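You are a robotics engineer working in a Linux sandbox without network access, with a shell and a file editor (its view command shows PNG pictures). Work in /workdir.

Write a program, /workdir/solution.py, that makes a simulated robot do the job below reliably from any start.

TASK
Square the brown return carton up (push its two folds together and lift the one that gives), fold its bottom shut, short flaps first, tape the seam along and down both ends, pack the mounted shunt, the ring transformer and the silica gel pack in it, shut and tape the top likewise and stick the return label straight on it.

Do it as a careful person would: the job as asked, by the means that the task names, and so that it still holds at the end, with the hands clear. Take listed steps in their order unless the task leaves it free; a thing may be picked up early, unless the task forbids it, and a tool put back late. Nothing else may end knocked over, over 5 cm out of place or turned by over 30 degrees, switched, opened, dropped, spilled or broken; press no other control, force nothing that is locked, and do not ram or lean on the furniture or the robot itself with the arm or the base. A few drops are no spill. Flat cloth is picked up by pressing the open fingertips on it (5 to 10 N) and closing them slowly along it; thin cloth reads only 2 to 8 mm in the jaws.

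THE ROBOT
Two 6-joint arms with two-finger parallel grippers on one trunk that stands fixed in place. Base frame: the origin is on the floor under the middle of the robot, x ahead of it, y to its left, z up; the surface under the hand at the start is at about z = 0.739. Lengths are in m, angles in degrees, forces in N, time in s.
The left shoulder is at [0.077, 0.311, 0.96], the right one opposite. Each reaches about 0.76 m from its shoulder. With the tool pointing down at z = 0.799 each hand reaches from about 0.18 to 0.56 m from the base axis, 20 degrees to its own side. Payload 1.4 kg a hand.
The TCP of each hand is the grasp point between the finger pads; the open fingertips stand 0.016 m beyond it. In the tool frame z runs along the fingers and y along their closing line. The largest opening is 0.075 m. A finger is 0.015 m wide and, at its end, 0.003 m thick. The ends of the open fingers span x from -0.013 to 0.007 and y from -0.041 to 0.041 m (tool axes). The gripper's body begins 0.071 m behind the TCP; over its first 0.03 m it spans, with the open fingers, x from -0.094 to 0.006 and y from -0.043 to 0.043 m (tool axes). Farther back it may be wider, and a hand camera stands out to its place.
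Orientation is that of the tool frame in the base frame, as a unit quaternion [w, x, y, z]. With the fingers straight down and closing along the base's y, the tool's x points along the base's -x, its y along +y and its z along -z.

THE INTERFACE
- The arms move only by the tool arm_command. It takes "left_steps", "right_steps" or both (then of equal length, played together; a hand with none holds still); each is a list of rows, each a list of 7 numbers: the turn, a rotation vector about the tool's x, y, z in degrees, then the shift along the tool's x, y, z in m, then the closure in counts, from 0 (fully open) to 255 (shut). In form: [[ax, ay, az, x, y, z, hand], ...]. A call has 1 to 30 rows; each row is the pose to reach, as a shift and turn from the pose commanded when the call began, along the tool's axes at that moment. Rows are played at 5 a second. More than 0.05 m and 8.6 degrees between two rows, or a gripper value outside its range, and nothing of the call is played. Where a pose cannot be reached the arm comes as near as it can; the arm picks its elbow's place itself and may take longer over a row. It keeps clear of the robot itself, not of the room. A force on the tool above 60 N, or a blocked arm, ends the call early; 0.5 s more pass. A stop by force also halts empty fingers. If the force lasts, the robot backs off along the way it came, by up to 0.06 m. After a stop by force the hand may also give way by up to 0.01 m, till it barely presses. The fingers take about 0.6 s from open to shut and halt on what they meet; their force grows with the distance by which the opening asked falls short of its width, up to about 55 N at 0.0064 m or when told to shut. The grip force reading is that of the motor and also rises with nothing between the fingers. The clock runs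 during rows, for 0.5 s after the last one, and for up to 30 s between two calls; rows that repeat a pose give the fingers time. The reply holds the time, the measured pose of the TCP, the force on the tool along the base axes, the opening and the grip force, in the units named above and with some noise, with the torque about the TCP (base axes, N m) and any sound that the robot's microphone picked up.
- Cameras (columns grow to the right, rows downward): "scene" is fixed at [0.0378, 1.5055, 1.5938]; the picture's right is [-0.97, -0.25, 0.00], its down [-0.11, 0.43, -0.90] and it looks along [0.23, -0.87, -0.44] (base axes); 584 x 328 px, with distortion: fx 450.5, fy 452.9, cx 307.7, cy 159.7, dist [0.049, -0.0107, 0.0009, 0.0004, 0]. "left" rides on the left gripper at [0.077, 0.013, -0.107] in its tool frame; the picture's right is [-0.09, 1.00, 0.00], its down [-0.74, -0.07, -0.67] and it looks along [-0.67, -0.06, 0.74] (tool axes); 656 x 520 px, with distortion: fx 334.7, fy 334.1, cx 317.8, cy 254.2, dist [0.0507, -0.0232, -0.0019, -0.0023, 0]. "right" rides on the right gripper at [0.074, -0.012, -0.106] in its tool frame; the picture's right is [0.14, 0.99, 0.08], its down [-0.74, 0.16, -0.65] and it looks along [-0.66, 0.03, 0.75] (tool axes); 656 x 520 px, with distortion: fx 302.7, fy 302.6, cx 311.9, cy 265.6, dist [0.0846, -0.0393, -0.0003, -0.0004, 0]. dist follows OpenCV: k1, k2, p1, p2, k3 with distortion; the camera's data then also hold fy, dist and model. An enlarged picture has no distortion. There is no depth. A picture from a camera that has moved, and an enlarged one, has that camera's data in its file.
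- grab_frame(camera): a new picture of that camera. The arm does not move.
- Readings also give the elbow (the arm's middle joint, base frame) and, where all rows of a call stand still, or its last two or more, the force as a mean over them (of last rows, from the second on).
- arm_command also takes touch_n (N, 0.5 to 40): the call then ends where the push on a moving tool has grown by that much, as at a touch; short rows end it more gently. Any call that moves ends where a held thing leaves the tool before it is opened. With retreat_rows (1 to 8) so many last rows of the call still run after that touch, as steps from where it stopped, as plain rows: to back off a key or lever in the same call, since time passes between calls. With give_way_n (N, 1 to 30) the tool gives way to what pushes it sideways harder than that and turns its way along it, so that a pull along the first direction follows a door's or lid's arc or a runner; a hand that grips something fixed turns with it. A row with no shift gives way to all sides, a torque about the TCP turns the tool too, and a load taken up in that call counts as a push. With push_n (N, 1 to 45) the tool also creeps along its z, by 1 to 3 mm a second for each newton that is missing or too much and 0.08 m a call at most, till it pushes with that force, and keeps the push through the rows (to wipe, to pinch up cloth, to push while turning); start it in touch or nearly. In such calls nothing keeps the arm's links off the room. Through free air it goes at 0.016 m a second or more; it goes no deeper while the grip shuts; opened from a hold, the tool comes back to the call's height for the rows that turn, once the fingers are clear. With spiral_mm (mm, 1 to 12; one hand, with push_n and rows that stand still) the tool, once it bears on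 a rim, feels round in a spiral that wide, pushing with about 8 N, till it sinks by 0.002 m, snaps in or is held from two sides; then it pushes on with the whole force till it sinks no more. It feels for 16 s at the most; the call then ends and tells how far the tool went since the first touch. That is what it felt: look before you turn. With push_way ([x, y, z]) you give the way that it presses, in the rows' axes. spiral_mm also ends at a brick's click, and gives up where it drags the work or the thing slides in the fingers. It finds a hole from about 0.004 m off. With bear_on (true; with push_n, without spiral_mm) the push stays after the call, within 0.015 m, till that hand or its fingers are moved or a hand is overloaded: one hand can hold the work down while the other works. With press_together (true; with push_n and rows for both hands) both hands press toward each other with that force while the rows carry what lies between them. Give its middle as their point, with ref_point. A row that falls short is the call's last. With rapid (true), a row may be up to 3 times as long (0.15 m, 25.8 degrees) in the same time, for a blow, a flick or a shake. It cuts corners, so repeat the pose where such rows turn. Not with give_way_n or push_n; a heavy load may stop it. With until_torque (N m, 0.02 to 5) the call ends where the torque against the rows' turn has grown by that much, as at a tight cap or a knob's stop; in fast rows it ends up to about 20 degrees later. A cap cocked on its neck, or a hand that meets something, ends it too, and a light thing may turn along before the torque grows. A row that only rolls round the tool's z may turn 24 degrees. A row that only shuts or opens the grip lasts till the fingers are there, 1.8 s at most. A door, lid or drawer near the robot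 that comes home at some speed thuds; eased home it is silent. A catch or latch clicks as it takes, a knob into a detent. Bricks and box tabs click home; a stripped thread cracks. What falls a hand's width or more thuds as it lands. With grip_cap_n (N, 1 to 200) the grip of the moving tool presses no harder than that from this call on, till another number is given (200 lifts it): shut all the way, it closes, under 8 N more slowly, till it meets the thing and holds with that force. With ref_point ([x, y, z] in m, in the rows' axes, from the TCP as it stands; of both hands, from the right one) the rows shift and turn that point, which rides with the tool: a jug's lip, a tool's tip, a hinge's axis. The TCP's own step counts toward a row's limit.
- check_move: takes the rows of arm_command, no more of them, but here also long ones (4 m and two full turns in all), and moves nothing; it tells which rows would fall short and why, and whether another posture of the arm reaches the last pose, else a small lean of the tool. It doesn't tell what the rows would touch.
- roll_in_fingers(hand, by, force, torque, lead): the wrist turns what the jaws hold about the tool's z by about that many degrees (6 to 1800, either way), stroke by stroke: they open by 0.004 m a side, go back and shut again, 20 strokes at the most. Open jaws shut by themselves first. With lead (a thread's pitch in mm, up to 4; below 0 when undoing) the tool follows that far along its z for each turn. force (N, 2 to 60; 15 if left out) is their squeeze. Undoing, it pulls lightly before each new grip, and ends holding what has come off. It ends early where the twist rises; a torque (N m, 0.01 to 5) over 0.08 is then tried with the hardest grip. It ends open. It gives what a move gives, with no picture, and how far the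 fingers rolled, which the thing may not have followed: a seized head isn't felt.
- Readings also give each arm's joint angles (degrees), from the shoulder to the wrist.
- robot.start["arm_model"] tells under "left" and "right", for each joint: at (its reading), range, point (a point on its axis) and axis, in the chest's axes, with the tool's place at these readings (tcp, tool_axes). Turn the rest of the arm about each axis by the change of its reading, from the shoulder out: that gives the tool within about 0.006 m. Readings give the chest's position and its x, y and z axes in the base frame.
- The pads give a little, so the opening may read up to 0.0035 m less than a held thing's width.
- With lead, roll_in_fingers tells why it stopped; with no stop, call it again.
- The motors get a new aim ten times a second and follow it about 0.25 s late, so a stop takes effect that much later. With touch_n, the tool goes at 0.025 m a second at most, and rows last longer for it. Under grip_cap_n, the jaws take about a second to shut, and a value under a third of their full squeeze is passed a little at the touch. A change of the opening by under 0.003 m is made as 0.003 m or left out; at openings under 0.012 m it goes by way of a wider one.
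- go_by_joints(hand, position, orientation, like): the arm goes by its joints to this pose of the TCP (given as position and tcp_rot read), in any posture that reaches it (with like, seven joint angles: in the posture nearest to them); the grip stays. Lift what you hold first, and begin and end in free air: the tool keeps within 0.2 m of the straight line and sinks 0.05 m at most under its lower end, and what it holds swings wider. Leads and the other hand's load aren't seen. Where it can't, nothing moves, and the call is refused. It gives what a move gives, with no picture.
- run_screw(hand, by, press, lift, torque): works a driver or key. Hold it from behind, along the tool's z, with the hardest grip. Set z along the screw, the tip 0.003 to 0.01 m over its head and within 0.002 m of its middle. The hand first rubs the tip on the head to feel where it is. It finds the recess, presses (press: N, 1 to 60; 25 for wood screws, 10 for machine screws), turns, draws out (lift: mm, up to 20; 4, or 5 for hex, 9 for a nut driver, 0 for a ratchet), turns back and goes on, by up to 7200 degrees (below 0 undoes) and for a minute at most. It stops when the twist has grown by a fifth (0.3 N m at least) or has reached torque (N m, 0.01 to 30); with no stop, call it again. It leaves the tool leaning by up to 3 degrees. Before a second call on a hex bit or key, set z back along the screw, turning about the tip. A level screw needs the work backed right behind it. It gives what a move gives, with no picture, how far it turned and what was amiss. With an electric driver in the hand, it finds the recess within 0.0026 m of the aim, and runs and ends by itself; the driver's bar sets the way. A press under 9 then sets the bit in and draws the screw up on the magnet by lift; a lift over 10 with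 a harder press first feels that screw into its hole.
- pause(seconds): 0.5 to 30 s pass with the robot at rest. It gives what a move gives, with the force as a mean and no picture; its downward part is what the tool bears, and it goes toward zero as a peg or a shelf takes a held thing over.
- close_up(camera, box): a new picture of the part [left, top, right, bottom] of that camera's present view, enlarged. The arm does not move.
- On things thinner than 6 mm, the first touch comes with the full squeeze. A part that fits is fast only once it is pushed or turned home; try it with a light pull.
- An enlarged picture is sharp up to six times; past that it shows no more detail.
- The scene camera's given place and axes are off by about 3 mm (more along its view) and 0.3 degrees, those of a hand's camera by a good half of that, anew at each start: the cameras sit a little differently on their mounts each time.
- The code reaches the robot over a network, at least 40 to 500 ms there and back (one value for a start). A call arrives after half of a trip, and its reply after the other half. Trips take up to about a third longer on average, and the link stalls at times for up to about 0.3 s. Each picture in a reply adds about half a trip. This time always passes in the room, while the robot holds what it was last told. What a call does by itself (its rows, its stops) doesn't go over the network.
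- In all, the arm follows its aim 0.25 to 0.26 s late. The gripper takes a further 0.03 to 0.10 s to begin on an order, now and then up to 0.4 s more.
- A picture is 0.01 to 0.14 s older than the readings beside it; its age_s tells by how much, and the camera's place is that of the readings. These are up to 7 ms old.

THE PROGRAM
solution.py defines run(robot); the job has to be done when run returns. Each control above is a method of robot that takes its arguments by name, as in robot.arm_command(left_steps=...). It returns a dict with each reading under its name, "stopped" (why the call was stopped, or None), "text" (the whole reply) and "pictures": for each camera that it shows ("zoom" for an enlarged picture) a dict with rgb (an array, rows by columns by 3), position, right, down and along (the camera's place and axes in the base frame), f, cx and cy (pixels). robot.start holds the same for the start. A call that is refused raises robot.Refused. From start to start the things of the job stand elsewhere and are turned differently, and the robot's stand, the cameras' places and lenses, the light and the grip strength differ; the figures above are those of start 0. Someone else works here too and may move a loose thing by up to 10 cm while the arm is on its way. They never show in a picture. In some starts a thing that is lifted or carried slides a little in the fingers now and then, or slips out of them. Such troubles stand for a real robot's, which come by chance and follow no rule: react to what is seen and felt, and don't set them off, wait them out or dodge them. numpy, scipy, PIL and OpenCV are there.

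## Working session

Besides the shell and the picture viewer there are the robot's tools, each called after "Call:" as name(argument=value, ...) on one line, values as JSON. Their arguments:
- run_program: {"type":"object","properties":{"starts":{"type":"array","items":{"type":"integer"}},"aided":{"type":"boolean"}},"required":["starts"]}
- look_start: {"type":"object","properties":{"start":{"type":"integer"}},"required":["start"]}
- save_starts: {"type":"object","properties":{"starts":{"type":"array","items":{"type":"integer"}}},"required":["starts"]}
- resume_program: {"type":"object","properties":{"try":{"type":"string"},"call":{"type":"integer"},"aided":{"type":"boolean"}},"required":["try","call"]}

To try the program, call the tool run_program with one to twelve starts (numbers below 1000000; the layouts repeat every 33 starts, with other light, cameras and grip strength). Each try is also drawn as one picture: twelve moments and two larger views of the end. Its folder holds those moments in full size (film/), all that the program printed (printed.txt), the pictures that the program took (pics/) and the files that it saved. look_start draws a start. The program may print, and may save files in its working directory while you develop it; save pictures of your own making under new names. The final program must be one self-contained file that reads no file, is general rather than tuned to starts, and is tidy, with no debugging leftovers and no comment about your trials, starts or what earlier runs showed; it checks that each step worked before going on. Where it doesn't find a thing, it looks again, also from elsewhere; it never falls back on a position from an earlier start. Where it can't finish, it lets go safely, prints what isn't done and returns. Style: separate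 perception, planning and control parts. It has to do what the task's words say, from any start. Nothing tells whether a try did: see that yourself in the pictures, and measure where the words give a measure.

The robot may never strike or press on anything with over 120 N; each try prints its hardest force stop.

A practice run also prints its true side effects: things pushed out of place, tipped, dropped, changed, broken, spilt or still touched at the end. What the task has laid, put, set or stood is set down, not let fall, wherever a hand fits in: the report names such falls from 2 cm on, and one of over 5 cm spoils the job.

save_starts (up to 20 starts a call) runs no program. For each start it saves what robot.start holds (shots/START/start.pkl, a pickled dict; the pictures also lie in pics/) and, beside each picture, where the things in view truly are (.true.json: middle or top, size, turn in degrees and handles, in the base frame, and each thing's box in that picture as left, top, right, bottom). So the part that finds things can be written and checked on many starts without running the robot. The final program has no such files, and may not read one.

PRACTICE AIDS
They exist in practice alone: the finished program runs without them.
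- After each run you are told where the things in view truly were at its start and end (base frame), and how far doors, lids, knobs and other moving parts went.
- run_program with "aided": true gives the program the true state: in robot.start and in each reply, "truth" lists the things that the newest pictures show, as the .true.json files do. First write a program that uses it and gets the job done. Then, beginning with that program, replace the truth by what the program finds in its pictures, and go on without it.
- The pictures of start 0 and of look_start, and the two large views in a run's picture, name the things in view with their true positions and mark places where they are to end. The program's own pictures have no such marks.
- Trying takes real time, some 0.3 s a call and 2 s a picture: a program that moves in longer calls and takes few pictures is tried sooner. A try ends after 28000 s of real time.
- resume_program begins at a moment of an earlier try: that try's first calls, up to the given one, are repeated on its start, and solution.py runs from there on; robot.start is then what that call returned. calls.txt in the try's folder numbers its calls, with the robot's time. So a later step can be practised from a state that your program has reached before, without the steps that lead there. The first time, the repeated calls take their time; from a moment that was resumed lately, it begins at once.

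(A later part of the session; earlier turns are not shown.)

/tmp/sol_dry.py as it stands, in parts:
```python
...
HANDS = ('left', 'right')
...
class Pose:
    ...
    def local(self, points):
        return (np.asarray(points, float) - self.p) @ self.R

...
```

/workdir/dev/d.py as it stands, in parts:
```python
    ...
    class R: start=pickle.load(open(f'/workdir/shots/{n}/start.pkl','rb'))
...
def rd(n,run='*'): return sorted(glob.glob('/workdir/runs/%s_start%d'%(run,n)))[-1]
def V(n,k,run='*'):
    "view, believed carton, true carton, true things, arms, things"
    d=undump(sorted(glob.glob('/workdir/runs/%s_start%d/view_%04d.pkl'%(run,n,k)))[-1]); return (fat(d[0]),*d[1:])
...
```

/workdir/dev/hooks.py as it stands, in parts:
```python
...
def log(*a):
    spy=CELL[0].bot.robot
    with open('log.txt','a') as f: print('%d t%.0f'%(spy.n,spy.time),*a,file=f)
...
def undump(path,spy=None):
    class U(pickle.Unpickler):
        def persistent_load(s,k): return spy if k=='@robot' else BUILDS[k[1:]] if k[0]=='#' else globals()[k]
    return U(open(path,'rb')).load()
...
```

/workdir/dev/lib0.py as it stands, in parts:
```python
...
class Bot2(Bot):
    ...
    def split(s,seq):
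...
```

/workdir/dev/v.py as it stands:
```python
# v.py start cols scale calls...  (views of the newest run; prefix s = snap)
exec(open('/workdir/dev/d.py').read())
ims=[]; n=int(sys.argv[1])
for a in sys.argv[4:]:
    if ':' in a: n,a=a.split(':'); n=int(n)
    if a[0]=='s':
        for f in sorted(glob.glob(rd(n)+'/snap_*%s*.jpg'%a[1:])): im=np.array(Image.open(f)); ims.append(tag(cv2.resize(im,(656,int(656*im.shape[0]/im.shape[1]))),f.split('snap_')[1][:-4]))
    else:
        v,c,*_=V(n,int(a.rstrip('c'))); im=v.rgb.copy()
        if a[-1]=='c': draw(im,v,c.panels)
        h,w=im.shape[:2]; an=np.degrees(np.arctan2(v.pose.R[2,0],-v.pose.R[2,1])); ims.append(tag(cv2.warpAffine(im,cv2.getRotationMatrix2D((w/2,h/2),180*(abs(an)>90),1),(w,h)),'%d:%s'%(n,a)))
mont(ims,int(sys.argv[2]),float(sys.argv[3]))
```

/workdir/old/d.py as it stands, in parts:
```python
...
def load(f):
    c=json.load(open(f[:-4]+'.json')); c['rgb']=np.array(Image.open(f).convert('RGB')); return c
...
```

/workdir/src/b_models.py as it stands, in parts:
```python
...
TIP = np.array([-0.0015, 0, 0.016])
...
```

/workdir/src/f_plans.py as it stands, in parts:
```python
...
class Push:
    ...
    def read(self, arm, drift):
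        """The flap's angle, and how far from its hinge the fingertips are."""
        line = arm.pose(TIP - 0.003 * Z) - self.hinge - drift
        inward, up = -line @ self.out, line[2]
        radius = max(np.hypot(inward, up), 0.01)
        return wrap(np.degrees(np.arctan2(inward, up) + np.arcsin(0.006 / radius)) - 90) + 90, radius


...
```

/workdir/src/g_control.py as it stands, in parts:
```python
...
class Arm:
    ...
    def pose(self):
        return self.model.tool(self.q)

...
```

Call:
run_program(starts=[30,9,0,14,21,3], aided=true)

```text
start 30: the program ran to its end; ended at 895 s after 405 calls; force stops 1, the hardest at 64 N; side effects: none; picture: runs/063_start30/film.png
truly, at the start (base frame, m): brown return carton middle [0.405, 0.128, 0.743], turned -91.0 degrees; mounted shunt middle [0.519, 0.299, 0.757], turned -19.0 degrees; brown return carton inside top [0.355, 0.129, 0.82], turned -91.0 degrees; ring transformer middle [0.303, 0.291, 0.759], turned -113.0 degrees; silica gel pack middle [0.621, 0.395, 0.755], turned 84.0 degrees; return label middle [0.628, -0.374, 0.817], turned -86.0 degrees; brown return carton back bottom flap middle [0.309, -0.021, 0.752], turned to 0.0 degrees (shut 90.0, open 0.0); brown return carton left bottom flap middle [0.316, 0.164, 0.75], turned to 0.0 degrees (shut 90.0, open 0.0); brown return carton front bottom flap middle [0.311, 0.129, 0.743], turned to 0.0 degrees (shut 90.0, open 0.0); brown return carton left wall middle [0.406, 0.163, 0.75], turned to 2.0 degrees (shut 90.0, open 0.0); brown return carton back wall middle [0.403, -0.022, 0.752], turned to 178.0 degrees (shut 90.0, open 0.0); brown return carton left top flap middle [0.496, 0.162, 0.75], turned to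 0.0 degrees (shut 90.0, open 0.0); brown return carton back top flap middle [0.497, -0.023, 0.752], turned to 0.0 degrees (shut 90.0, open 0.0); brown return carton front top flap middle [0.499, 0.127, 0.743], turned to 0.0 degrees (shut 90.0, open 0.0); red tape gun middle [0.408, -0.283, 0.771], turned 18.0 degrees
truly, at the end (base frame, m): brown return carton middle [0.317, -0.037, 0.873], turned -117.0 degrees; mounted shunt middle [0.519, 0.299, 0.757], turned -19.0 degrees; brown return carton inside top [0.385, -0.073, 0.923], turned -117.0 degrees; ring transformer middle [0.303, 0.291, 0.759], turned -113.0 degrees; silica gel pack middle [0.621, 0.395, 0.755], turned 84.0 degrees; return label middle [0.628, -0.374, 0.817], turned -86.0 degrees; red tape gun middle [0.35, -0.337, 0.771], turned 58.0 degrees; brown return carton right wall middle [0.332, -0.174, 0.873], turned to 88.5 degrees (shut 90.0, open 0.0); brown return carton right top flap middle [0.332, -0.174, 0.783], turned to -0.0 degrees (shut 90.0, open 0.0); brown return carton right bottom flap middle [0.351, -0.14, 0.923], turned to 93.2 degrees (shut 90.0, open 0.0); brown return carton back wall middle [0.451, -0.112, 0.873], turned to 91.5 degrees (shut 90.0, open 0.0); brown return carton back top flap middle [0.452, -0.112, 0.779], turned to -0.6 degrees (shut 90.0, open 0.0); brown return carton back bottom flap middle [0.447, -0.109, 0.967], turned to 6.7 degrees (shut 90.0, open 0.0); label feeder middle [0.654, -0.373, 0.779], turned -86.0 degrees; brown return carton front bottom flap middle [0.344, -0.052, 0.951], turned to 53.5 degrees (shut 90.0, open 0.0); brown return carton front top flap middle [0.317, -0.037, 0.779], turned to -0.1 degrees (shut 90.0, open 0.0)
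truly, parts that move: brown return carton back bottom flap turns from 90 (shut) to 0 (open) degrees: 0 at the start, -4.8 to 21.5 on the way, 6.7 at the end; brown return carton left bottom flap turns from 90 (shut) to 0 (open) degrees: 0 at the start, 0 to 151.8 on the way, 88.3 at the end; brown return carton front bottom flap turns from 90 (shut) to 0 (open) degrees: 0 at the start, -2.6 to 91 on the way, 53.5 at the end; brown return carton left wall turns from 90 (shut) to 0 (open) degrees: 2 at the start, 2 to 135 on the way, 89.6 at the end; brown return carton back wall turns from 90 (shut) to 0 (open) degrees: 178 at the start, 45 to 178 on the way, 91.5 at the end; brown return carton left top flap turns from 90 (shut) to 0 (open) degrees: 0 at the start, 0 to 1 on the way, 0.9 at the end; brown return carton back top flap turns from 90 (shut) to 0 (open) degrees: 0 at the start, -12.1 to 1.8 on the way, -0.6 at the end; brown return carton front top flap turns from 90 (shut) to 0 (open) degrees: 0 at the start, -0.6 to 2.1 on the way, -0.1 at the end
Trouble while trying to square the carton up: the carton did not open.
Trouble while trying to fold the long bottom flaps: the long flaps do not stay folded.
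Trouble while trying to tape the bottom: a move was stopped: stopped in row 5 (right hand): the held thing left the tool; the commanded pose is now the measured one.
Trouble while trying to tape the bottom: the tape gun is not in the hand.
Trouble while trying to tape the bottom: a move was stopped: stopped in row 8 (right hand): the force on the tool passed its limit at 64 N (the readings are from after the stop); the commanded pose is now the measured one.
FAILED 4 tape the bottom
real 1121 cpu 51

start 9: the program ran to its end; ended at 413 s after 168 calls; force stops 0; side effects: none; picture: runs/063_start9/film.png
truly, at the start (base frame, m): brown return carton middle [0.489, 0.125, 0.747], turned -80.0 degrees; mounted shunt middle [0.491, 0.417, 0.76], turned -88.0 degrees; brown return carton inside top [0.441, 0.117, 0.824], turned -80.0 degrees; ring transformer middle [0.707, 0.185, 0.764], turned -98.0 degrees; silica gel pack middle [0.705, 0.329, 0.761], turned 49.0 degrees; return label middle [0.583, -0.429, 0.821], turned -127.0 degrees; brown return carton back bottom flap middle [0.423, -0.038, 0.757], turned to 0.0 degrees (shut 90.0, open 0.0); brown return carton left bottom flap middle [0.395, 0.145, 0.754], turned to 0.0 degrees (shut 90.0, open 0.0); brown return carton front bottom flap middle [0.397, 0.109, 0.747], turned to 0.0 degrees (shut 90.0, open 0.0); brown return carton back wall middle [0.515, -0.022, 0.757], turned to 178.0 degrees (shut 90.0, open 0.0); brown return carton left wall middle [0.483, 0.16, 0.754], turned to 2.0 degrees (shut 90.0, open 0.0); brown return carton left top flap middle [0.572, 0.175, 0.754], turned to 0.0 degrees (shut 90.0, open 0.0); brown return carton back top flap middle [0.608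, -0.006, 0.757], turned to 0.0 degrees (shut 90.0, open 0.0); brown return carton front top flap middle [0.582, 0.142, 0.747], turned to 0.0 degrees (shut 90.0, open 0.0); red tape gun middle [0.594, -0.266, 0.775], turned -14.0 degrees
truly, at the end (base frame, m): brown return carton middle [0.513, 0.12, 0.747], turned -96.0 degrees; mounted shunt middle [0.491, 0.417, 0.76], turned -88.0 degrees; brown return carton inside top [0.464, 0.125, 0.824], turned -96.0 degrees; ring transformer middle [0.707, 0.185, 0.764], turned -98.0 degrees; silica gel pack middle [0.705, 0.329, 0.761], turned 49.0 degrees; return label middle [0.583, -0.429, 0.821], turned -127.0 degrees; brown return carton back bottom flap middle [0.404, -0.019, 0.756], turned to 0.5 degrees (shut 90.0, open 0.0); brown return carton back wall middle [0.497, -0.029, 0.757], turned to 178.0 degrees (shut 90.0, open 0.0); brown return carton back top flap middle [0.59, -0.04, 0.757], turned to 0.0 degrees (shut 90.0, open 0.0); brown return carton front bottom flap middle [0.42, 0.13, 0.747], turned to -0.0 degrees (shut 90.0, open 0.0); red tape gun middle [0.594, -0.266, 0.775], turned -14.0 degrees; brown return carton left bottom flap middle [0.428, 0.165, 0.754], turned to 0.4 degrees (shut 90.0, open 0.0); brown return carton left wall middle [0.517, 0.155, 0.754], turned to 2.0 degrees (shut 90.0, open 0.0); brown return carton front top flap middle [0.607, 0.109, 0.747], turned to 0.0 degrees (shut 90.0, open 0.0); brown return carton left top flap middle [0.607, 0.145, 0.754], turned to 0.0 degrees (shut 90.0, open 0.0)
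truly, parts that move: brown return carton back bottom flap turns from 90 (shut) to 0 (open) degrees: 0 at the start, 0 to 0.5 on the way, 0.5 at the end; brown return carton left bottom flap turns from 90 (shut) to 0 (open) degrees: 0 at the start, 0 to 0.4 on the way, 0.4 at the end; brown return carton front bottom flap turns from 90 (shut) to 0 (open) degrees: 0 at the start, 0 to 0 on the way, -0 at the end; brown return carton back wall turns from 90 (shut) to 0 (open) degrees: 178 at the start, 178 to 178 on the way, 178 at the end; brown return carton left wall turns from 90 (shut) to 0 (open) degrees: 2 at the start, 2 to 2 on the way, 2 at the end; brown return carton left top flap turns from 90 (shut) to 0 (open) degrees: 0 at the start, 0 to 0 on the way, 0 at the end; brown return carton back top flap turns from 90 (shut) to 0 (open) degrees: 0 at the start, 0 to 0 on the way, 0 at the end; brown return carton front top flap turns from 90 (shut) to 0 (open) degrees: 0 at the start, 0 to 0 on the way, 0 at the end
Trouble while trying to square the carton up: the carton did not open.
Trouble while trying to square the carton up: the carton did not open.
Trouble while trying to square the carton up: the carton did not open.
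FAILED 1 square the carton up
real 413 cpu 41

start 0: the program ran to its end; ended at 406 s after 153 calls; force stops 0; side effects: none; picture: runs/063_start0/film.png
truly, at the start (base frame, m): brown return carton middle [0.42, -0.001, 0.74], turned -33.0 degrees; mounted shunt middle [0.651, 0.199, 0.755], turned 91.0 degrees; brown return carton inside top [0.393, -0.042, 0.817], turned -33.0 degrees; ring transformer middle [0.551, 0.141, 0.758], turned -12.0 degrees; silica gel pack middle [0.438, 0.328, 0.753], turned 167.0 degrees; brown return carton left bottom flap middle [0.341, -0.057, 0.747], turned to 0.0 degrees (shut 90.0, open 0.0); brown return carton front bottom flap middle [0.368, -0.079, 0.74], turned to 0.0 degrees (shut 90.0, open 0.0); brown return carton left wall middle [0.391, 0.018, 0.747], turned to 2.0 degrees (shut 90.0, open 0.0); brown return carton back bottom flap middle [0.493, -0.162, 0.75], turned to 0.0 degrees (shut 90.0, open 0.0); brown return carton back wall middle [0.545, -0.083, 0.75], turned to 178.0 degrees (shut 90.0, open 0.0); brown return carton left top flap middle [0.44, 0.093, 0.747], turned to 0.0 degrees (shut 90.0, open 0.0); brown return carton front top flap middle [0.472, 0.077, 0.74], turned to 0.0 degrees (shut 90.0, open 0.0); brown return carton back top flap middle [0.597, -0.005, 0.75], turned to 0.0 degrees (shut 90.0, open 0.0); red tape gun middle [0.46, -0.397, 0.768], turned -5.0 degrees
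truly, at the end (base frame, m): brown return carton middle [0.42, -0.001, 0.74], turned -33.0 degrees; mounted shunt middle [0.651, 0.199, 0.755], turned 91.0 degrees; brown return carton inside top [0.393, -0.042, 0.817], turned -33.0 degrees; ring transformer middle [0.551, 0.141, 0.758], turned -12.0 degrees; silica gel pack middle [0.438, 0.328, 0.753], turned 167.0 degrees; brown return carton front bottom flap middle [0.368, -0.079, 0.74], turned to 0.0 degrees (shut 90.0, open 0.0); brown return carton left bottom flap middle [0.341, -0.057, 0.747], turned to 0.0 degrees (shut 90.0, open 0.0); brown return carton back bottom flap middle [0.493, -0.162, 0.75], turned to 0.0 degrees (shut 90.0, open 0.0); brown return carton left wall middle [0.391, 0.018, 0.747], turned to 2.0 degrees (shut 90.0, open 0.0); brown return carton back wall middle [0.545, -0.083, 0.75], turned to 178.0 degrees (shut 90.0, open 0.0); red tape gun middle [0.46, -0.397, 0.768], turned -5.0 degrees; brown return carton left top flap middle [0.44, 0.093, 0.747], turned to 0.0 degrees (shut 90.0, open 0.0); brown return carton front top flap middle [0.472, 0.077, 0.74], turned to 0.0 degrees (shut 90.0, open 0.0); brown return carton back top flap middle [0.597, -0.005, 0.75], turned to 0.0 degrees (shut 90.0, open 0.0)
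truly, parts that move: brown return carton left bottom flap turns from 90 (shut) to 0 (open) degrees: 0 at the start, 0 to 0 on the way, 0 at the end; brown return carton front bottom flap turns from 90 (shut) to 0 (open) degrees: 0 at the start, 0 to 0 on the way, 0 at the end; brown return carton left wall turns from 90 (shut) to 0 (open) degrees: 2 at the start, 2 to 2 on the way, 2 at the end; brown return carton back bottom flap turns from 90 (shut) to 0 (open) degrees: 0 at the start, 0 to 0 on the way, 0 at the end; brown return carton back wall turns from 90 (shut) to 0 (open) degrees: 178 at the start, 178 to 178 on the way, 178 at the end; brown return carton left top flap turns from 90 (shut) to 0 (open) degrees: 0 at the start, 0 to 0 on the way, 0 at the end; brown return carton front top flap turns from 90 (shut) to 0 (open) degrees: 0 at the start, 0 to 0 on the way, 0 at the end; brown return carton back top flap turns from 90 (shut) to 0 (open) degrees: 0 at the start, 0 to 0 on the way, 0 at the end
Trouble while trying to find the things: the pictures of the flat carton disagree.
Trouble while trying to find the things: the return label was not found.
Trouble while trying to find the things: the return label was not found.
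FAILED 0 find the things
real 383 cpu 66

start 14: the program ran to its end; ended at 837 s after 395 calls; force stops 1, the hardest at 78 N; side effects: none; picture: runs/063_start14/film.png
truly, at the start (base frame, m): brown return carton middle [0.339, 0.001, 0.739], turned -9.0 degrees; mounted shunt middle [0.402, 0.23, 0.752], turned -136.0 degrees; brown return carton inside top [0.331, -0.049, 0.815], turned -9.0 degrees; ring transformer middle [0.533, 0.296, 0.756], turned -58.0 degrees; silica gel pack middle [0.252, 0.361, 0.751], turned -125.0 degrees; return label middle [0.658, -0.394, 0.812], turned -105.0 degrees; brown return carton left bottom flap middle [0.291, -0.083, 0.745], turned to 0.0 degrees (shut 90.0, open 0.0); brown return carton front bottom flap middle [0.325, -0.092, 0.739], turned to 0.0 degrees (shut 90.0, open 0.0); brown return carton left wall middle [0.304, 0.006, 0.745], turned to 2.0 degrees (shut 90.0, open 0.0); brown return carton left top flap middle [0.318, 0.095, 0.745], turned to 0.0 degrees (shut 90.0, open 0.0); brown return carton front top flap middle [0.353, 0.093, 0.739], turned to 0.0 degrees (shut 90.0, open 0.0); brown return carton back bottom flap middle [0.473, -0.115, 0.748], turned to 0.0 degrees (shut 90.0, open 0.0); brown return carton back wall middle [0.487, -0.022, 0.748], turned to 178.0 degrees (shut 90.0, open 0.0); red tape gun middle [0.417, -0.332, 0.766], turned 105.0 degrees; brown return carton back top flap middle [0.501, 0.071, 0.748], turned to 0.0 degrees (shut 90.0, open 0.0); brown return carton right top flap middle [0.535, 0.062, 0.741], turned to -0.0 degrees (shut 90.0, open 0.0)
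truly, at the end (base frame, m): brown return carton middle [0.473, -0.037, 0.868], turned -20.0 degrees; mounted shunt middle [0.368, 0.287, 0.752], turned -157.0 degrees; brown return carton inside top [0.5, 0.035, 0.918], turned -20.0 degrees; ring transformer middle [0.533, 0.299, 0.756], turned -60.0 degrees; silica gel pack middle [0.252, 0.361, 0.751], turned -125.0 degrees; return label middle [0.658, -0.394, 0.812], turned -105.0 degrees; brown return carton left bottom flap middle [0.433, 0.057, 0.92], turned to 90.0 degrees (shut 90.0, open 0.0); brown return carton back bottom flap middle [0.519, 0.069, 0.924], turned to 90.3 degrees (shut 90.0, open 0.0); brown return carton front bottom flap middle [0.487, -0.002, 0.924], turned to 90.3 degrees (shut 90.0, open 0.0); red tape gun middle [0.385, -0.335, 0.766], turned -143.0 degrees; brown return carton left wall middle [0.398, 0.072, 0.868], turned to 87.4 degrees (shut 90.0, open 0.0); brown return carton back wall middle [0.532, 0.105, 0.868], turned to 92.6 degrees (shut 90.0, open 0.0); brown return carton left top flap middle [0.399, 0.072, 0.778], turned to 1.3 degrees (shut 90.0, open 0.0); brown return carton right wall middle [0.608, -0.005, 0.868], turned to 87.4 degrees (shut 90.0, open 0.0); brown return carton back top flap middle [0.532, 0.104, 0.774], turned to 0.1 degrees (shut 90.0, open 0.0); brown return carton front top flap middle [0.473, -0.037, 0.774], turned to 0.2 degrees (shut 90.0, open 0.0)
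truly, parts that move: brown return carton left bottom flap turns from 90 (shut) to 0 (open) degrees: 0 at the start, 0 to 153 on the way, 90 at the end; brown return carton front bottom flap turns from 90 (shut) to 0 (open) degrees: 0 at the start, -2.7 to 90.3 on the way, 90.3 at the end; brown return carton left wall turns from 90 (shut) to 0 (open) degrees: 2 at the start, 2 to 135 on the way, 87.4 at the end; brown return carton left top flap turns from 90 (shut) to 0 (open) degrees: 0 at the start, 0 to 1.4 on the way, 1.3 at the end; brown return carton front top flap turns from 90 (shut) to 0 (open) degrees: 0 at the start, -1.3 to 1.8 on the way, 0.2 at the end; brown return carton back bottom flap turns from 90 (shut) to 0 (open) degrees: 0 at the start, -3.1 to 90.3 on the way, 90.3 at the end; brown return carton back wall turns from 90 (shut) to 0 (open) degrees: 178 at the start, 45 to 178 on the way, 92.6 at the end; brown return carton back top flap turns from 90 (shut) to 0 (open) degrees: 0 at the start, -0.4 to 3.1 on the way, 0.1 at the end
Trouble while trying to tape the bottom: a move was stopped: stopped in row 3 (right hand): the force on the tool passed its limit at 78 N (the readings are from after the stop); the commanded pose is now the measured one.
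Trouble while trying to tape the bottom: a pose is out of the right arm's reach.
Trouble while trying to tape the bottom: a pose is out of the right arm's reach.
FAILED 4 tape the bottom
real 1040 cpu 48

start 21: the program ran to its end; ended at 329 s after 157 calls; force stops 0; side effects: none; picture: runs/063_start21/film.png
truly, at the start (base frame, m): brown return carton middle [0.49, 0.09, 0.751], turned -118.0 degrees; mounted shunt middle [0.477, 0.356, 0.764], turned 151.0 degrees; brown return carton inside top [0.446, 0.113, 0.827], turned -118.0 degrees; ring transformer middle [0.376, 0.284, 0.766], turned 3.0 degrees; silica gel pack middle [0.693, 0.295, 0.763], turned 164.0 degrees; return label middle [0.369, -0.491, 0.824], turned -72.0 degrees; brown return carton right bottom flap middle [0.325, -0.032, 0.753], turned to -0.0 degrees (shut 90.0, open 0.0); brown return carton back bottom flap middle [0.337, 0.001, 0.76], turned to 0.0 degrees (shut 90.0, open 0.0); brown return carton back wall middle [0.42, -0.043, 0.76], turned to 178.0 degrees (shut 90.0, open 0.0); brown return carton left bottom flap middle [0.427, 0.163, 0.757], turned to 0.0 degrees (shut 90.0, open 0.0); brown return carton front bottom flap middle [0.407, 0.134, 0.751], turned to 0.0 degrees (shut 90.0, open 0.0); brown return carton back top flap middle [0.504, -0.086, 0.76], turned to 0.0 degrees (shut 90.0, open 0.0); brown return carton left wall middle [0.506, 0.121, 0.757], turned to 2.0 degrees (shut 90.0, open 0.0); red tape gun middle [0.422, -0.303, 0.778], turned 8.0 degrees; brown return carton front top flap middle [0.573, 0.047, 0.751], turned to 0.0 degrees (shut 90.0, open 0.0); brown return carton left top flap middle [0.586, 0.079, 0.757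], turned to 0.0 degrees (shut 90.0, open 0.0)
truly, at the end (base frame, m): brown return carton middle [0.507, 0.111, 0.751], turned -93.0 degrees; mounted shunt middle [0.477, 0.356, 0.764], turned 151.0 degrees; brown return carton inside top [0.457, 0.114, 0.827], turned -93.0 degrees; ring transformer middle [0.376, 0.284, 0.766], turned 3.0 degrees; silica gel pack middle [0.693, 0.295, 0.763], turned 164.0 degrees; return label middle [0.369, -0.491, 0.824], turned -72.0 degrees; brown return carton left bottom flap middle [0.419, 0.151, 0.757], turned to 0.4 degrees (shut 90.0, open 0.0); brown return carton front bottom flap middle [0.413, 0.116, 0.751], turned to -0.0 degrees (shut 90.0, open 0.0); brown return carton back bottom flap middle [0.406, -0.034, 0.759], turned to 0.5 degrees (shut 90.0, open 0.0); brown return carton right bottom flap middle [0.408, -0.069, 0.753], turned to -0.1 degrees (shut 90.0, open 0.0); brown return carton left wall middle [0.508, 0.147, 0.757], turned to 2.0 degrees (shut 90.0, open 0.0); brown return carton back wall middle [0.499, -0.038, 0.76], turned to 178.0 degrees (shut 90.0, open 0.0); brown return carton left top flap middle [0.598, 0.142, 0.757], turned to 0.0 degrees (shut 90.0, open 0.0); brown return carton back top flap middle [0.593, -0.043, 0.76], turned to 0.0 degrees (shut 90.0, open 0.0); brown return carton front top flap middle [0.6, 0.107, 0.751], turned to 0.0 degrees (shut 90.0, open 0.0); red tape gun middle [0.422, -0.303, 0.778], turned 8.0 degrees
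truly, parts that move: brown return carton right bottom flap turns from 90 (shut) to 0 (open) degrees: -0 at the start, -0.1 to -0 on the way, -0.1 at the end; brown return carton back bottom flap turns from 90 (shut) to 0 (open) degrees: 0 at the start, 0 to 0.5 on the way, 0.5 at the end; brown return carton back wall turns from 90 (shut) to 0 (open) degrees: 178 at the start, 178 to 178 on the way, 178 at the end; brown return carton left bottom flap turns from 90 (shut) to 0 (open) degrees: 0 at the start, 0 to 0.4 on the way, 0.4 at the end; brown return carton front bottom flap turns from 90 (shut) to 0 (open) degrees: 0 at the start, 0 to 0 on the way, -0 at the end; brown return carton back top flap turns from 90 (shut) to 0 (open) degrees: 0 at the start, 0 to 0 on the way, 0 at the end; brown return carton left wall turns from 90 (shut) to 0 (open) degrees: 2 at the start, 2 to 2 on the way, 2 at the end; brown return carton front top flap turns from 90 (shut) to 0 (open) degrees: 0 at the start, 0 to 0 on the way, 0 at the end
Trouble while trying to square the carton up: the carton did not open.
Trouble while trying to square the carton up: the carton did not open.
Trouble while trying to square the carton up: the carton did not open.
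FAILED 1 square the carton up
real 332 cpu 38

start 3: the program ran to its end; ended at 425 s after 173 calls; force stops 0; side effects: none; picture: runs/063_start3/film.png
truly, at the start (base frame, m): brown return carton middle [0.505, 0.269, 0.744], turned -86.0 degrees; mounted shunt middle [0.402, 0.467, 0.758], turned 83.0 degrees; brown return carton inside top [0.456, 0.266, 0.82], turned -86.0 degrees; ring transformer middle [0.269, 0.488, 0.761], turned 110.0 degrees; silica gel pack middle [0.557, 0.468, 0.756], turned 89.0 degrees; return label middle [0.609, -0.329, 0.817], turned -83.0 degrees; brown return carton back bottom flap middle [0.421, 0.114, 0.753], turned to 0.0 degrees (shut 90.0, open 0.0); brown return carton right bottom flap middle [0.427, 0.079, 0.746], turned to -0.0 degrees (shut 90.0, open 0.0); brown return carton left bottom flap middle [0.413, 0.298, 0.75], turned to 0.0 degrees (shut 90.0, open 0.0); brown return carton front bottom flap middle [0.412, 0.263, 0.744], turned to 0.0 degrees (shut 90.0, open 0.0); brown return carton left wall middle [0.503, 0.304, 0.75], turned to 2.0 degrees (shut 90.0, open 0.0); brown return carton back wall middle [0.515, 0.12, 0.753], turned to 178.0 degrees (shut 90.0, open 0.0); red tape gun middle [0.495, -0.192, 0.771], turned 34.0 degrees; brown return carton left top flap middle [0.593, 0.31, 0.75], turned to 0.0 degrees (shut 90.0, open 0.0); brown return carton front top flap middle [0.599, 0.275, 0.744], turned to 0.0 degrees (shut 90.0, open 0.0); brown return carton back top flap middle [0.608, 0.126, 0.753], turned to 0.0 degrees (shut 90.0, open 0.0)
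truly, at the end (base frame, m): brown return carton middle [0.513, 0.134, 0.744], turned -85.0 degrees; mounted shunt middle [0.402, 0.467, 0.758], turned 83.0 degrees; brown return carton inside top [0.463, 0.13, 0.82], turned -85.0 degrees; ring transformer middle [0.269, 0.488, 0.761], turned 110.0 degrees; silica gel pack middle [0.557, 0.468, 0.756], turned 89.0 degrees; return label middle [0.609, -0.329, 0.817], turned -83.0 degrees; brown return carton back bottom flap middle [0.432, -0.023, 0.752], turned to 0.5 degrees (shut 90.0, open 0.0); brown return carton right bottom flap middle [0.438, -0.058, 0.746], turned to -0.1 degrees (shut 90.0, open 0.0); brown return carton back wall middle [0.525, -0.015, 0.753], turned to 178.0 degrees (shut 90.0, open 0.0); brown return carton left bottom flap middle [0.42, 0.161, 0.75], turned to 0.4 degrees (shut 90.0, open 0.0); brown return carton front bottom flap middle [0.419, 0.126, 0.744], turned to -0.0 degrees (shut 90.0, open 0.0); brown return carton back top flap middle [0.619, -0.007, 0.753], turned to 0.0 degrees (shut 90.0, open 0.0); brown return carton left wall middle [0.51, 0.169, 0.75], turned to 2.0 degrees (shut 90.0, open 0.0); red tape gun middle [0.36, -0.286, 0.771], turned -69.0 degrees; brown return carton left top flap middle [0.599, 0.177, 0.75], turned to 0.0 degrees (shut 90.0, open 0.0); brown return carton front top flap middle [0.606, 0.142, 0.744], turned to 0.0 degrees (shut 90.0, open 0.0)
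truly, parts that move: brown return carton back bottom flap turns from 90 (shut) to 0 (open) degrees: 0 at the start, 0 to 0.5 on the way, 0.5 at the end; brown return carton right bottom flap turns from 90 (shut) to 0 (open) degrees: -0 at the start, -0.1 to -0 on the way, -0.1 at the end; brown return carton left bottom flap turns from 90 (shut) to 0 (open) degrees: 0 at the start, 0 to 0.4 on the way, 0.4 at the end; brown return carton front bottom flap turns from 90 (shut) to 0 (open) degrees: 0 at the start, 0 to 0 on the way, -0 at the end; brown return carton left wall turns from 90 (shut) to 0 (open) degrees: 2 at the start, 2 to 2 on the way, 2 at the end; brown return carton back wall turns from 90 (shut) to 0 (open) degrees: 178 at the start, 178 to 178 on the way, 178 at the end; brown return carton left top flap turns from 90 (shut) to 0 (open) degrees: 0 at the start, 0 to 0 on the way, 0 at the end; brown return carton front top flap turns from 90 (shut) to 0 (open) degrees: 0 at the start, 0 to 0 on the way, 0 at the end
Trouble while trying to square the carton up: the carton did not open.
Trouble while trying to square the carton up: the carton did not open.
Trouble while trying to square the carton up: the carton did not open.
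FAILED 1 square the carton up
real 430 cpu 38
```

```bash
cd /workdir && for n in 9 21 3 30; do echo "== $n"; grep -E "CAL" runs/063_start$n/log.txt | cut -c1-170; sed -n '/===== 1/,/===== 2/p' runs/063_start$n/log.txt | cut -c1-110 | grep -v -E "GLANCE|PAIR|GRIP" | head -16; done
```

```text
== 9
38 t102 CAL 14 [1.4 2.2 1.7 1.1 1.4 1.5 2.5 2.1 1.6 1.8 1.6 1.1 1.6 2. ] ERR [ 2 -8 -2] r [ 0.1  0.  -0.8] op 0.0 fl [0 0 0 0 0 0 0 0]
61 t167 ===== 1 square the carton up
61 t167 FLATPLACE [0.492 0.118] -81 [0.493 0.12 ] -95
61 t167 >drag_flat
63 t172 FIT [63] 0.99/130 ERR [-3 -3  2] r [ 0.1  0.  -0.3] op 1.7 fl [0 0 0 0 2 0 1 0]
65 t177 FIT [65] 0.99/111 ERR [-3  1 -1] r [0.1 0.  0.1] op -0.4 fl [ 0  0  0  0  0  0 -1  0]
70 t190 FIT [68, 70] 0.93/259 ERR [ 1 -3  0] r [-0.   0.   0.2] op 0.0 fl [ 0  0  0  0  0  0 -1 -2]
70 t190 CARTON [0.502 0.035 0.75 ] yaw -93 up None op 2 fl [ 0  0  0  0  0  0 -1 -2]
70 t190 >open_walls
73 t196 FIT [73] 0.97/157 ERR [ 1 -1  0] r [-0.1  0.1 -0.4] op 0.2 fl [ 0  0  0  0  0  0 -1 -1]
75 t200 FIT [75] 0.98/126 ERR [-3 -4 -1] r [-0.1  0.1  0.2] op -0.4 fl [ 0  0  0  0  0  0 -1 -1]
82 t211 STOP stopped in row 3 (left hand): the force on the tool changed by as much as was asked; the commande
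90 t235 NOTE the left forearm leant on something, up to 4 N 
91 t240 NOTE the left forearm leant on something, up to 5 N 
98 t254 FIT [96, 98] 0.31/313 ERR [ 1 65 72] r [-0.   0.   0.3] op 82.9 fl [ 0  0  0  0  0  1 -1  3]
98 t254 FIT [96, 98] 0.05/209 ERR [-22 -20  72] r [-0.  -0.  48.9] op 83.2 fl [0 0 0 0 0 0 0 0]
98 t254 FIT [96, 98] 0.99/170 ERR [2 2 0] r [-0.   0.   0.3] op -0.2 fl [0 0 0 0 0 0 1 0]
== 21
42 t97 CAL 14 [1.5 1.1 1.8 1.  0.7 1.8 1.3 1.8 1.9 1.3 1.7 2.1 1.4 2.3] ERR [ 2 -2 -3] r [-0.   0.  -0.3] op 0.0 fl [0 0 0 0 0 0 0 0]
63 t149 ===== 1 square the carton up
63 t149 FLATPLACE [0.492 0.088] -118 [0.47 0.12] -90
63 t149 >drag_flat
65 t152 FIT [65] 0.86/148 ERR [0 1 2] r [0.  0.  0.1] op 1.8 fl [0 0 0 0 1 0 2 1]
67 t158 FIT [67] 0.97/125 ERR [-1  2  0] r [ 0.   0.  -0.2] op -0.1 fl [0 0 0 0 0 0 0 1]
72 t171 FIT [70, 72] 0.98/244 ERR [ 2 -1  0] r [-0.   0.   0.3] op 0.1 fl [ 0  0  0  0  0  0  0 -1]
72 t171 CARTON [0.469 0.045 0.753] yaw -92 up None op 2 fl [ 0  0  0  0  0  0  0 -1]
72 t171 >open_walls
75 t176 FIT [75] 0.99/154 ERR [ 1 -1  0] r [-0.1  0.  -0.4] op 0.2 fl [0 0 0 0 0 0 0 1]
77 t180 FIT [77] 1.00/126 ERR [0 0 0] r [-0.1  0.   0.1] op -0.3 fl [0 0 0 0 0 0 0 0]
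81 t186 STOP stopped in row 2 (left hand): the force on the tool changed by as much as was asked; the commande
89 t205 NOTE right hand out of reach, approached as far as the arm can row 8 (row 8: the arm would meet the ot
97 t222 FIT [95, 97] 0.31/283 ERR [ 5 66 72] r [-0.  -0.   1.4] op 82.0 fl [ 0  0  0  0  0  1 -1  0]
97 t222 FIT [95, 97] 0.06/248 ERR [19 -3 72] r [-0. -0. 46.] op 80.9 fl [0 0 0 0 0 0 2 0]
97 t222 FIT [95, 97] 0.99/162 ERR [3 2 0] r [-0.  -0.   0.2] op -0.3 fl [0 0 0 0 0 0 2 1]
97 t222 FIT [95, 97] 0.99/170 ERR [3 2 0] r [-0.  -0.   0.2] op -0.0 fl [0 0 0 0 0 0 2 2]
== 3
43 t113 CAL 14 [1.7 1.5 1.2 1.8 1.1 0.9 1.  1.9 2.1 2.4 1.9 2.8 2.5 1.9] ERR [-10  -1   0] r [-0.   0.   0.1] op 0.0 fl [0 0 0 0 0 0 0 0]
64 t175 ===== 1 square the carton up
64 t175 FLATPLACE [0.495 0.268] -86 [0.49 0.12] -85
64 t175 PARK tape gun [ 0.351 -0.292] -68
64 t175 >pick tape gun
71 t188 SNAP pick [0.5   0.194 0.749] yaw -86 up None op 2 fl [0 0 0 0 0 0 0 0]
71 t188 >put tape gun
72 t193 >set_down tape gun
77 t201 SNAP set_down [0.5   0.194 0.749] yaw -86 up None op 2 fl [0 0 0 0 0 0 0 0]
77 t201 >drag_flat
79 t208 FIT [79] 0.93/75 ERR [1 3 0] r [0.  0.  0.2] op -0.1 fl [0 0 0 0 0 0 0 0]
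83 t218 FIT [83] 0.94/83 ERR [-3  0  0] r [ 0.   0.  -0.5] op -0.2 fl [0 0 0 0 0 0 0 0]
89 t236 FIT [87, 89] 0.97/244 ERR [ 0 -1  1] r [-0.   0.   0.2] op 0.7 fl [0 0 0 0 3 0 1 0]
89 t236 CARTON [0.503 0.061 0.75 ] yaw -85 up None op 3 fl [0 0 0 0 3 0 1 0]
89 t236 >open_walls
92 t242 FIT [92] 0.98/168 ERR [-1 -4  0] r [-0.   0.  -0.4] op 0.1 fl [0 0 0 0 3 0 1 1]
94 t248 FIT [94] 0.99/116 ERR [-2 -3  0] r [-0.1  0.1 -0.1] op 0.1 fl [ 0  0  0  0  1  0 -1 -1]
== 30
39 t103 CAL 14 [1.2 1.5 2.  0.7 1.1 2.  1.3 1.7 1.6 1.1 1.2 1.2 1.9 1.8] ERR [ 6 -3 -4] r [-0.  -0.   0.1] op 0.0 fl [0 0 0 0 0 0 0 0]
60 t164 ===== 1 square the carton up
60 t164 FLATPLACE [0.411 0.125] -91 [0.47 0.09] -90
60 t164 PARK tape gun [ 0.339 -0.348] -76
60 t164 >pick tape gun
70 t182 SNAP pick [0.41  0.05  0.743] yaw -91 up None op 2 fl [0 0 0 0 0 0 0 0]
70 t182 >put tape gun
71 t188 >set_down tape gun
76 t195 SNAP set_down [0.41  0.05  0.743] yaw -91 up None op 2 fl [0 0 0 0 0 0 0 0]
76 t195 >drag_flat
78 t201 FIT [78] 0.99/139 ERR [-2  0  0] r [-0.  0.  0.] op 0.3 fl [0 0 0 0 1 0 0 1]
81 t209 FIT [81] 0.99/133 ERR [-2  1  0] r [-0.1  0.  -0. ] op -0.0 fl [0 0 0 0 0 0 1 0]
86 t224 FIT [84, 86] 0.96/226 ERR [0 0 1] r [ 0.  -0.   0.1] op 0.6 fl [ 0  0  0  0  4  0  0 -3]
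86 t224 CARTON [0.466 0.021 0.744] yaw -90 up None op 3 fl [ 0  0  0  0  4  0  0 -3]
86 t224 >open_walls
89 t229 FIT [89] 0.96/155 ERR [1 0 0] r [-0.  -0.1 -0.6] op 0.3 fl [ 0  0  0  0  4  0 -1 -1]
91 t235 FIT [91] 0.97/137 ERR [-3 -2  0] r [ 0.  -0.1 -0.3] op 0.1 fl [ 0  0  0  0  4  0 -1  0]
```

```bash
cd /workdir && cat > dev/sq.py <<'E'
# sq.py start [run]: tips in the carton's frame during open_walls
exec(open('/workdir/dev/d.py').read())
def tips_in(n,func,run='*',which=0,step=1):
    d=rd(n,run); cell=undump(d+'/%d.ckpt'%step)[0]; L=pickle.load(open(d+'/log.pkl','rb')); k=-1; prev=False; out=[]
    for l in L:
        on=func in l[2] and 'approach' not in l[2] and 'see_carton' not in l[2] and 'snap' not in l[2]
        if on and not prev: k+=1; vs=[int(f[-8:-4]) for f in glob.glob(d+'/view_*')]; c=V(n,max(v for v in vs if v<l[0]),run)[1]
        prev=on
        if on and k==which and 'left_position' in l[4]:
            o=l[4]; s=[]
            for h in HANDS:
                a=cell.bot[h]; a.read(o); P=a.pose; t=TIP if h=='left' else TIP-np.sign(P.R[2,1])*Y*.0375
                s.append('%s %s F%s'%(h[0].upper() if h+'_steps' in l[3] else h[0],(c.pose.local(P(t))*1e3).round(1),(np.array(o[h+'_force'])@c.pose.R).round().astype(int)))
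            print(l[0],*s)
for a in sys.argv[1:]:
    n,w=(a+':0').split(':')[:2]; print('==',a); tips_in(int(n),'open_walls',which=int(w))
E
python3 dev/sq.py 9 21 3 14 30 30:1 | awk '/==/{c=0} c++<11'; python3 dev/v.py 9 2 0.7 75 s_0099 21:77 3:94
```

```text
== 9
76 L [  20.  -142.9    6.8] F[-1  0  2] r [269.8 -39.6  42.7] F[0 0 2]
77 L [  21.  -140.3    9.8] F[-1  0 -2] r [269.8 -39.6  42.7] F[-1 -1  3]
78 L [  20.3 -140.8    9.5] F[ 2  1 -2] r [269.7 -39.6  42.7] F[ 0 -1  2]
79 L [  18.7 -142.2    8.5] F[ 1  2 -1] r [269.8 -39.6  42.7] F[0 0 3]
80 L [  20.5 -128.2    8.9] F[-2 -3  2] r [269.8 -39.6  42.7] F[ 0 -1  2]
81 L [  20.6 -126.6    5.9] F[-2 -5  4] r [269.8 -39.6  42.7] F[ 0 -1  3]
82 L [  21.7 -122.6    6.1] F[2 0 1] r [269.3 -39.4  43.1] F[ 0 -1  1]
83 L [  23.6 -124.7    4.6] F[0 3 5] r [269.3 -39.4  43.2] F[ 0  0 -1]
84 l [  23.6 -124.7    4.6] F[0 2 4] R [269.5 -35.2  12. ] F[-1 -3  4]
85 l [  23.6 -124.7    4.6] F[0 3 3] R [269.9 -34.8  12. ] F[0 0 2]
== 21
78 L [  19.3 -143.2    8.3] F[0 0 3] r [270.3 -39.6  44.2] F[ 0 -1  2]
79 L [  21.2 -127.3    9.8] F[-2 -3  2] r [270.3 -39.6  44.2] F[-1  0  3]
80 L [  20.2 -126.8    4.7] F[ 1 -2  2] r [270.3 -39.6  44.2] F[0 0 2]
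81 L [  21.7 -122.6    3.8] F[ 2  1 -1] r [270.  -39.6  44.6] F[ 0  0 -1]
82 L [  22.1 -125.1    2.7] F[2 2 4] r [270.  -39.6  44.6] F[0 0 0]
83 l [  22.1 -125.1    2.7] F[3 3 4] R [269.3 -36.   10.5] F[-1 -3  3]
84 l [  22.  -125.1    2.7] F[1 2 4] R [270.5 -35.5  10.5] F[ 0 -2  2]
85 l [  22.  -125.1    2.7] F[2 2 4] R [269.5 -33.7  10.7] F[0 0 1]
86 l [  22.  -125.1    2.7] F[2 2 5] R [270.  -35.5  10.6] F[ 0 -1  1]
87 l [  21.9 -125.2    2.5] F[1 2 4] R [248.3 -35.5  53.2] F[ 0  0 -4]
== 3
95 L [  19.9 -142.1    8.4] F[0 1 3] r [270.8 -38.8  44.1] F[-2 -7  1]
96 L [  22.6 -129.2    9.4] F[-2 -4  2] r [270.8 -38.8  44.1] F[-2 -6  2]
97 L [  19.6 -127.3    5.3] F[-3 -3  3] r [270.8 -38.8  44.1] F[-2 -7  1]
98 L [  21.3 -125.3    5.5] F[3 1 2] r [270.2 -38.3  44.8] F[0 1 0]
99 L [  23.6 -127.6    3.9] F[2 2 2] r [270.3 -38.3  44.8] F[0 1 0]
100 l [  23.6 -127.6    3.8] F[3 3 3] R [269.9 -43.2   7.4] F[-2 -6  3]
101 l [  23.6 -127.6    3.8] F[2 3 3] R [271.  -35.6  11.5] F[-2 -7  2]
102 l [  23.6 -127.6    3.8] F[3 3 4] R [270.5 -34.2  11.1] F[ 0 -3  2]
103 l [  23.6 -127.6    3.8] F[3 3 4] R [270.8 -34.   11.2] F[0 0 2]
104 l [  23.6 -127.7    3.8] F[3 2 4] R [247.  -43.5  49. ] F[ 1  2 -3]
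== 14
115 L [  20.5 -142.3    9.2] F[0 0 2] r [271.6 -38.2  44.1] F[-3 -6  1]
116 L [  19.3 -128.8    8.2] F[-5 -2  2] r [271.6 -38.2  44.1] F[-3 -6  3]
117 L [  18.2 -127.     3.6] F[-3 -1  2] r [271.6 -38.2  44.1] F[-3 -6  1]
118 L [  21.5 -123.1    3.7] F[1 0 2] r [271.1 -37.9  44.5] F[0 0 1]
119 L [  22.2 -125.2    2.5] F[0 1 4] r [271.1 -37.9  44.5] F[0 0 1]
120 l [  22.1 -125.3    2.4] F[0 2 4] R [271.2 -33.6  10.4] F[-2 -6  2]
121 l [  22.1 -125.3    2.4] F[1 1 4] R [272.1 -34.7   7.4] F[-1  0  1]
122 l [  22.1 -125.3    2.4] F[2 1 6] R [271.6 -37.1   6.6] F[1 1 1]
123 l [  22.  -125.2    2.4] F[1 1 6] R [271.6 -37.1   6.6] F[0 0 2]
124 l [  21.7 -125.3    2.4] F[1 0 7] R [253.1 -41.1  42. ] F[ 4  8 -4]
== 30
92 L [  19.1 -142.6    7.7] F[ 0 -1  3] r [269.8 -40.1  42.6] F[0 0 2]
93 L [  20.  -127.8    8.7] F[-3 -3  3] r [269.8 -40.1  42.6] F[0 1 2]
94 L [  19.9 -125.8    4.8] F[-2 -4  2] r [269.8 -40.1  42.6] F[0 0 2]
95 L [  21.8 -122.6    4.9] F[2 1 1] r [269.4 -40.3  42.9] F[ 0 -1  0]
96 L [  22.5 -124.2    3.6] F[3 2 6] r [269.4 -40.3  42.9] F[-1  0  0]
97 l [  22.4 -124.2    3.6] F[3 2 6] R [269.4 -38.7  10.6] F[-1 -4  2]
98 l [  22.4 -124.2    3.6] F[3 2 6] R [270.  -36.6  10.4] F[0 0 2]
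99 l [  22.4 -124.2    3.6] F[2 1 6] R [269.6 -36.8  10.4] F[-1 -2  2]
100 l [  22.4 -124.2    3.6] F[3 2 7] R [270.1 -37.4   9.3] F[-2 -4  2]
101 l [  21.2 -124.3    3.5] F[2 2 6] R [254.  -36.3  45.3] F[ 3  5 -4]
== 30:1
121 L [  20.4 -141.7    7.7] F[0 1 1] r [269.6 -35.2  49.3] F[-1 -1  2]
122 L [  21.  -127.9    8.9] F[-2 -4  2] r [269.6 -35.2  49.3] F[0 0 3]
123 L [  20.3 -125.8    5.3] F[-2 -2  2] r [269.6 -35.3  49.3] F[0 0 2]
124 L [  24.  -120.1    5. ] F[3 2 0] r [269.2 -35.5  49.6] F[0 0 1]
125 L [  24.6 -121.2    3.4] F[4 1 6] r [269.2 -35.5  49.6] F[0 0 0]
126 l [  24.8 -121.3    3.4] F[2 2 6] R [269.8 -27.3  19.8] F[-1 -6  2]
127 l [  24.8 -121.3    3.4] F[2 1 5] R [270.1 -28.3  17.6] F[-1 -1  2]
128 l [  24.8 -121.3    3.4] F[3 2 5] R [270.1 -28.3  17.6] F[ 0 -1  2]
129 l [  24.8 -121.3    3.4] F[2 2 5] R [270.1 -28.3  17.6] F[-1  0  2]
130 l [  24.7 -121.3    3.4] F[3 1 5] R [248.3 -32.   56.8] F[ 2  5 -2]
```

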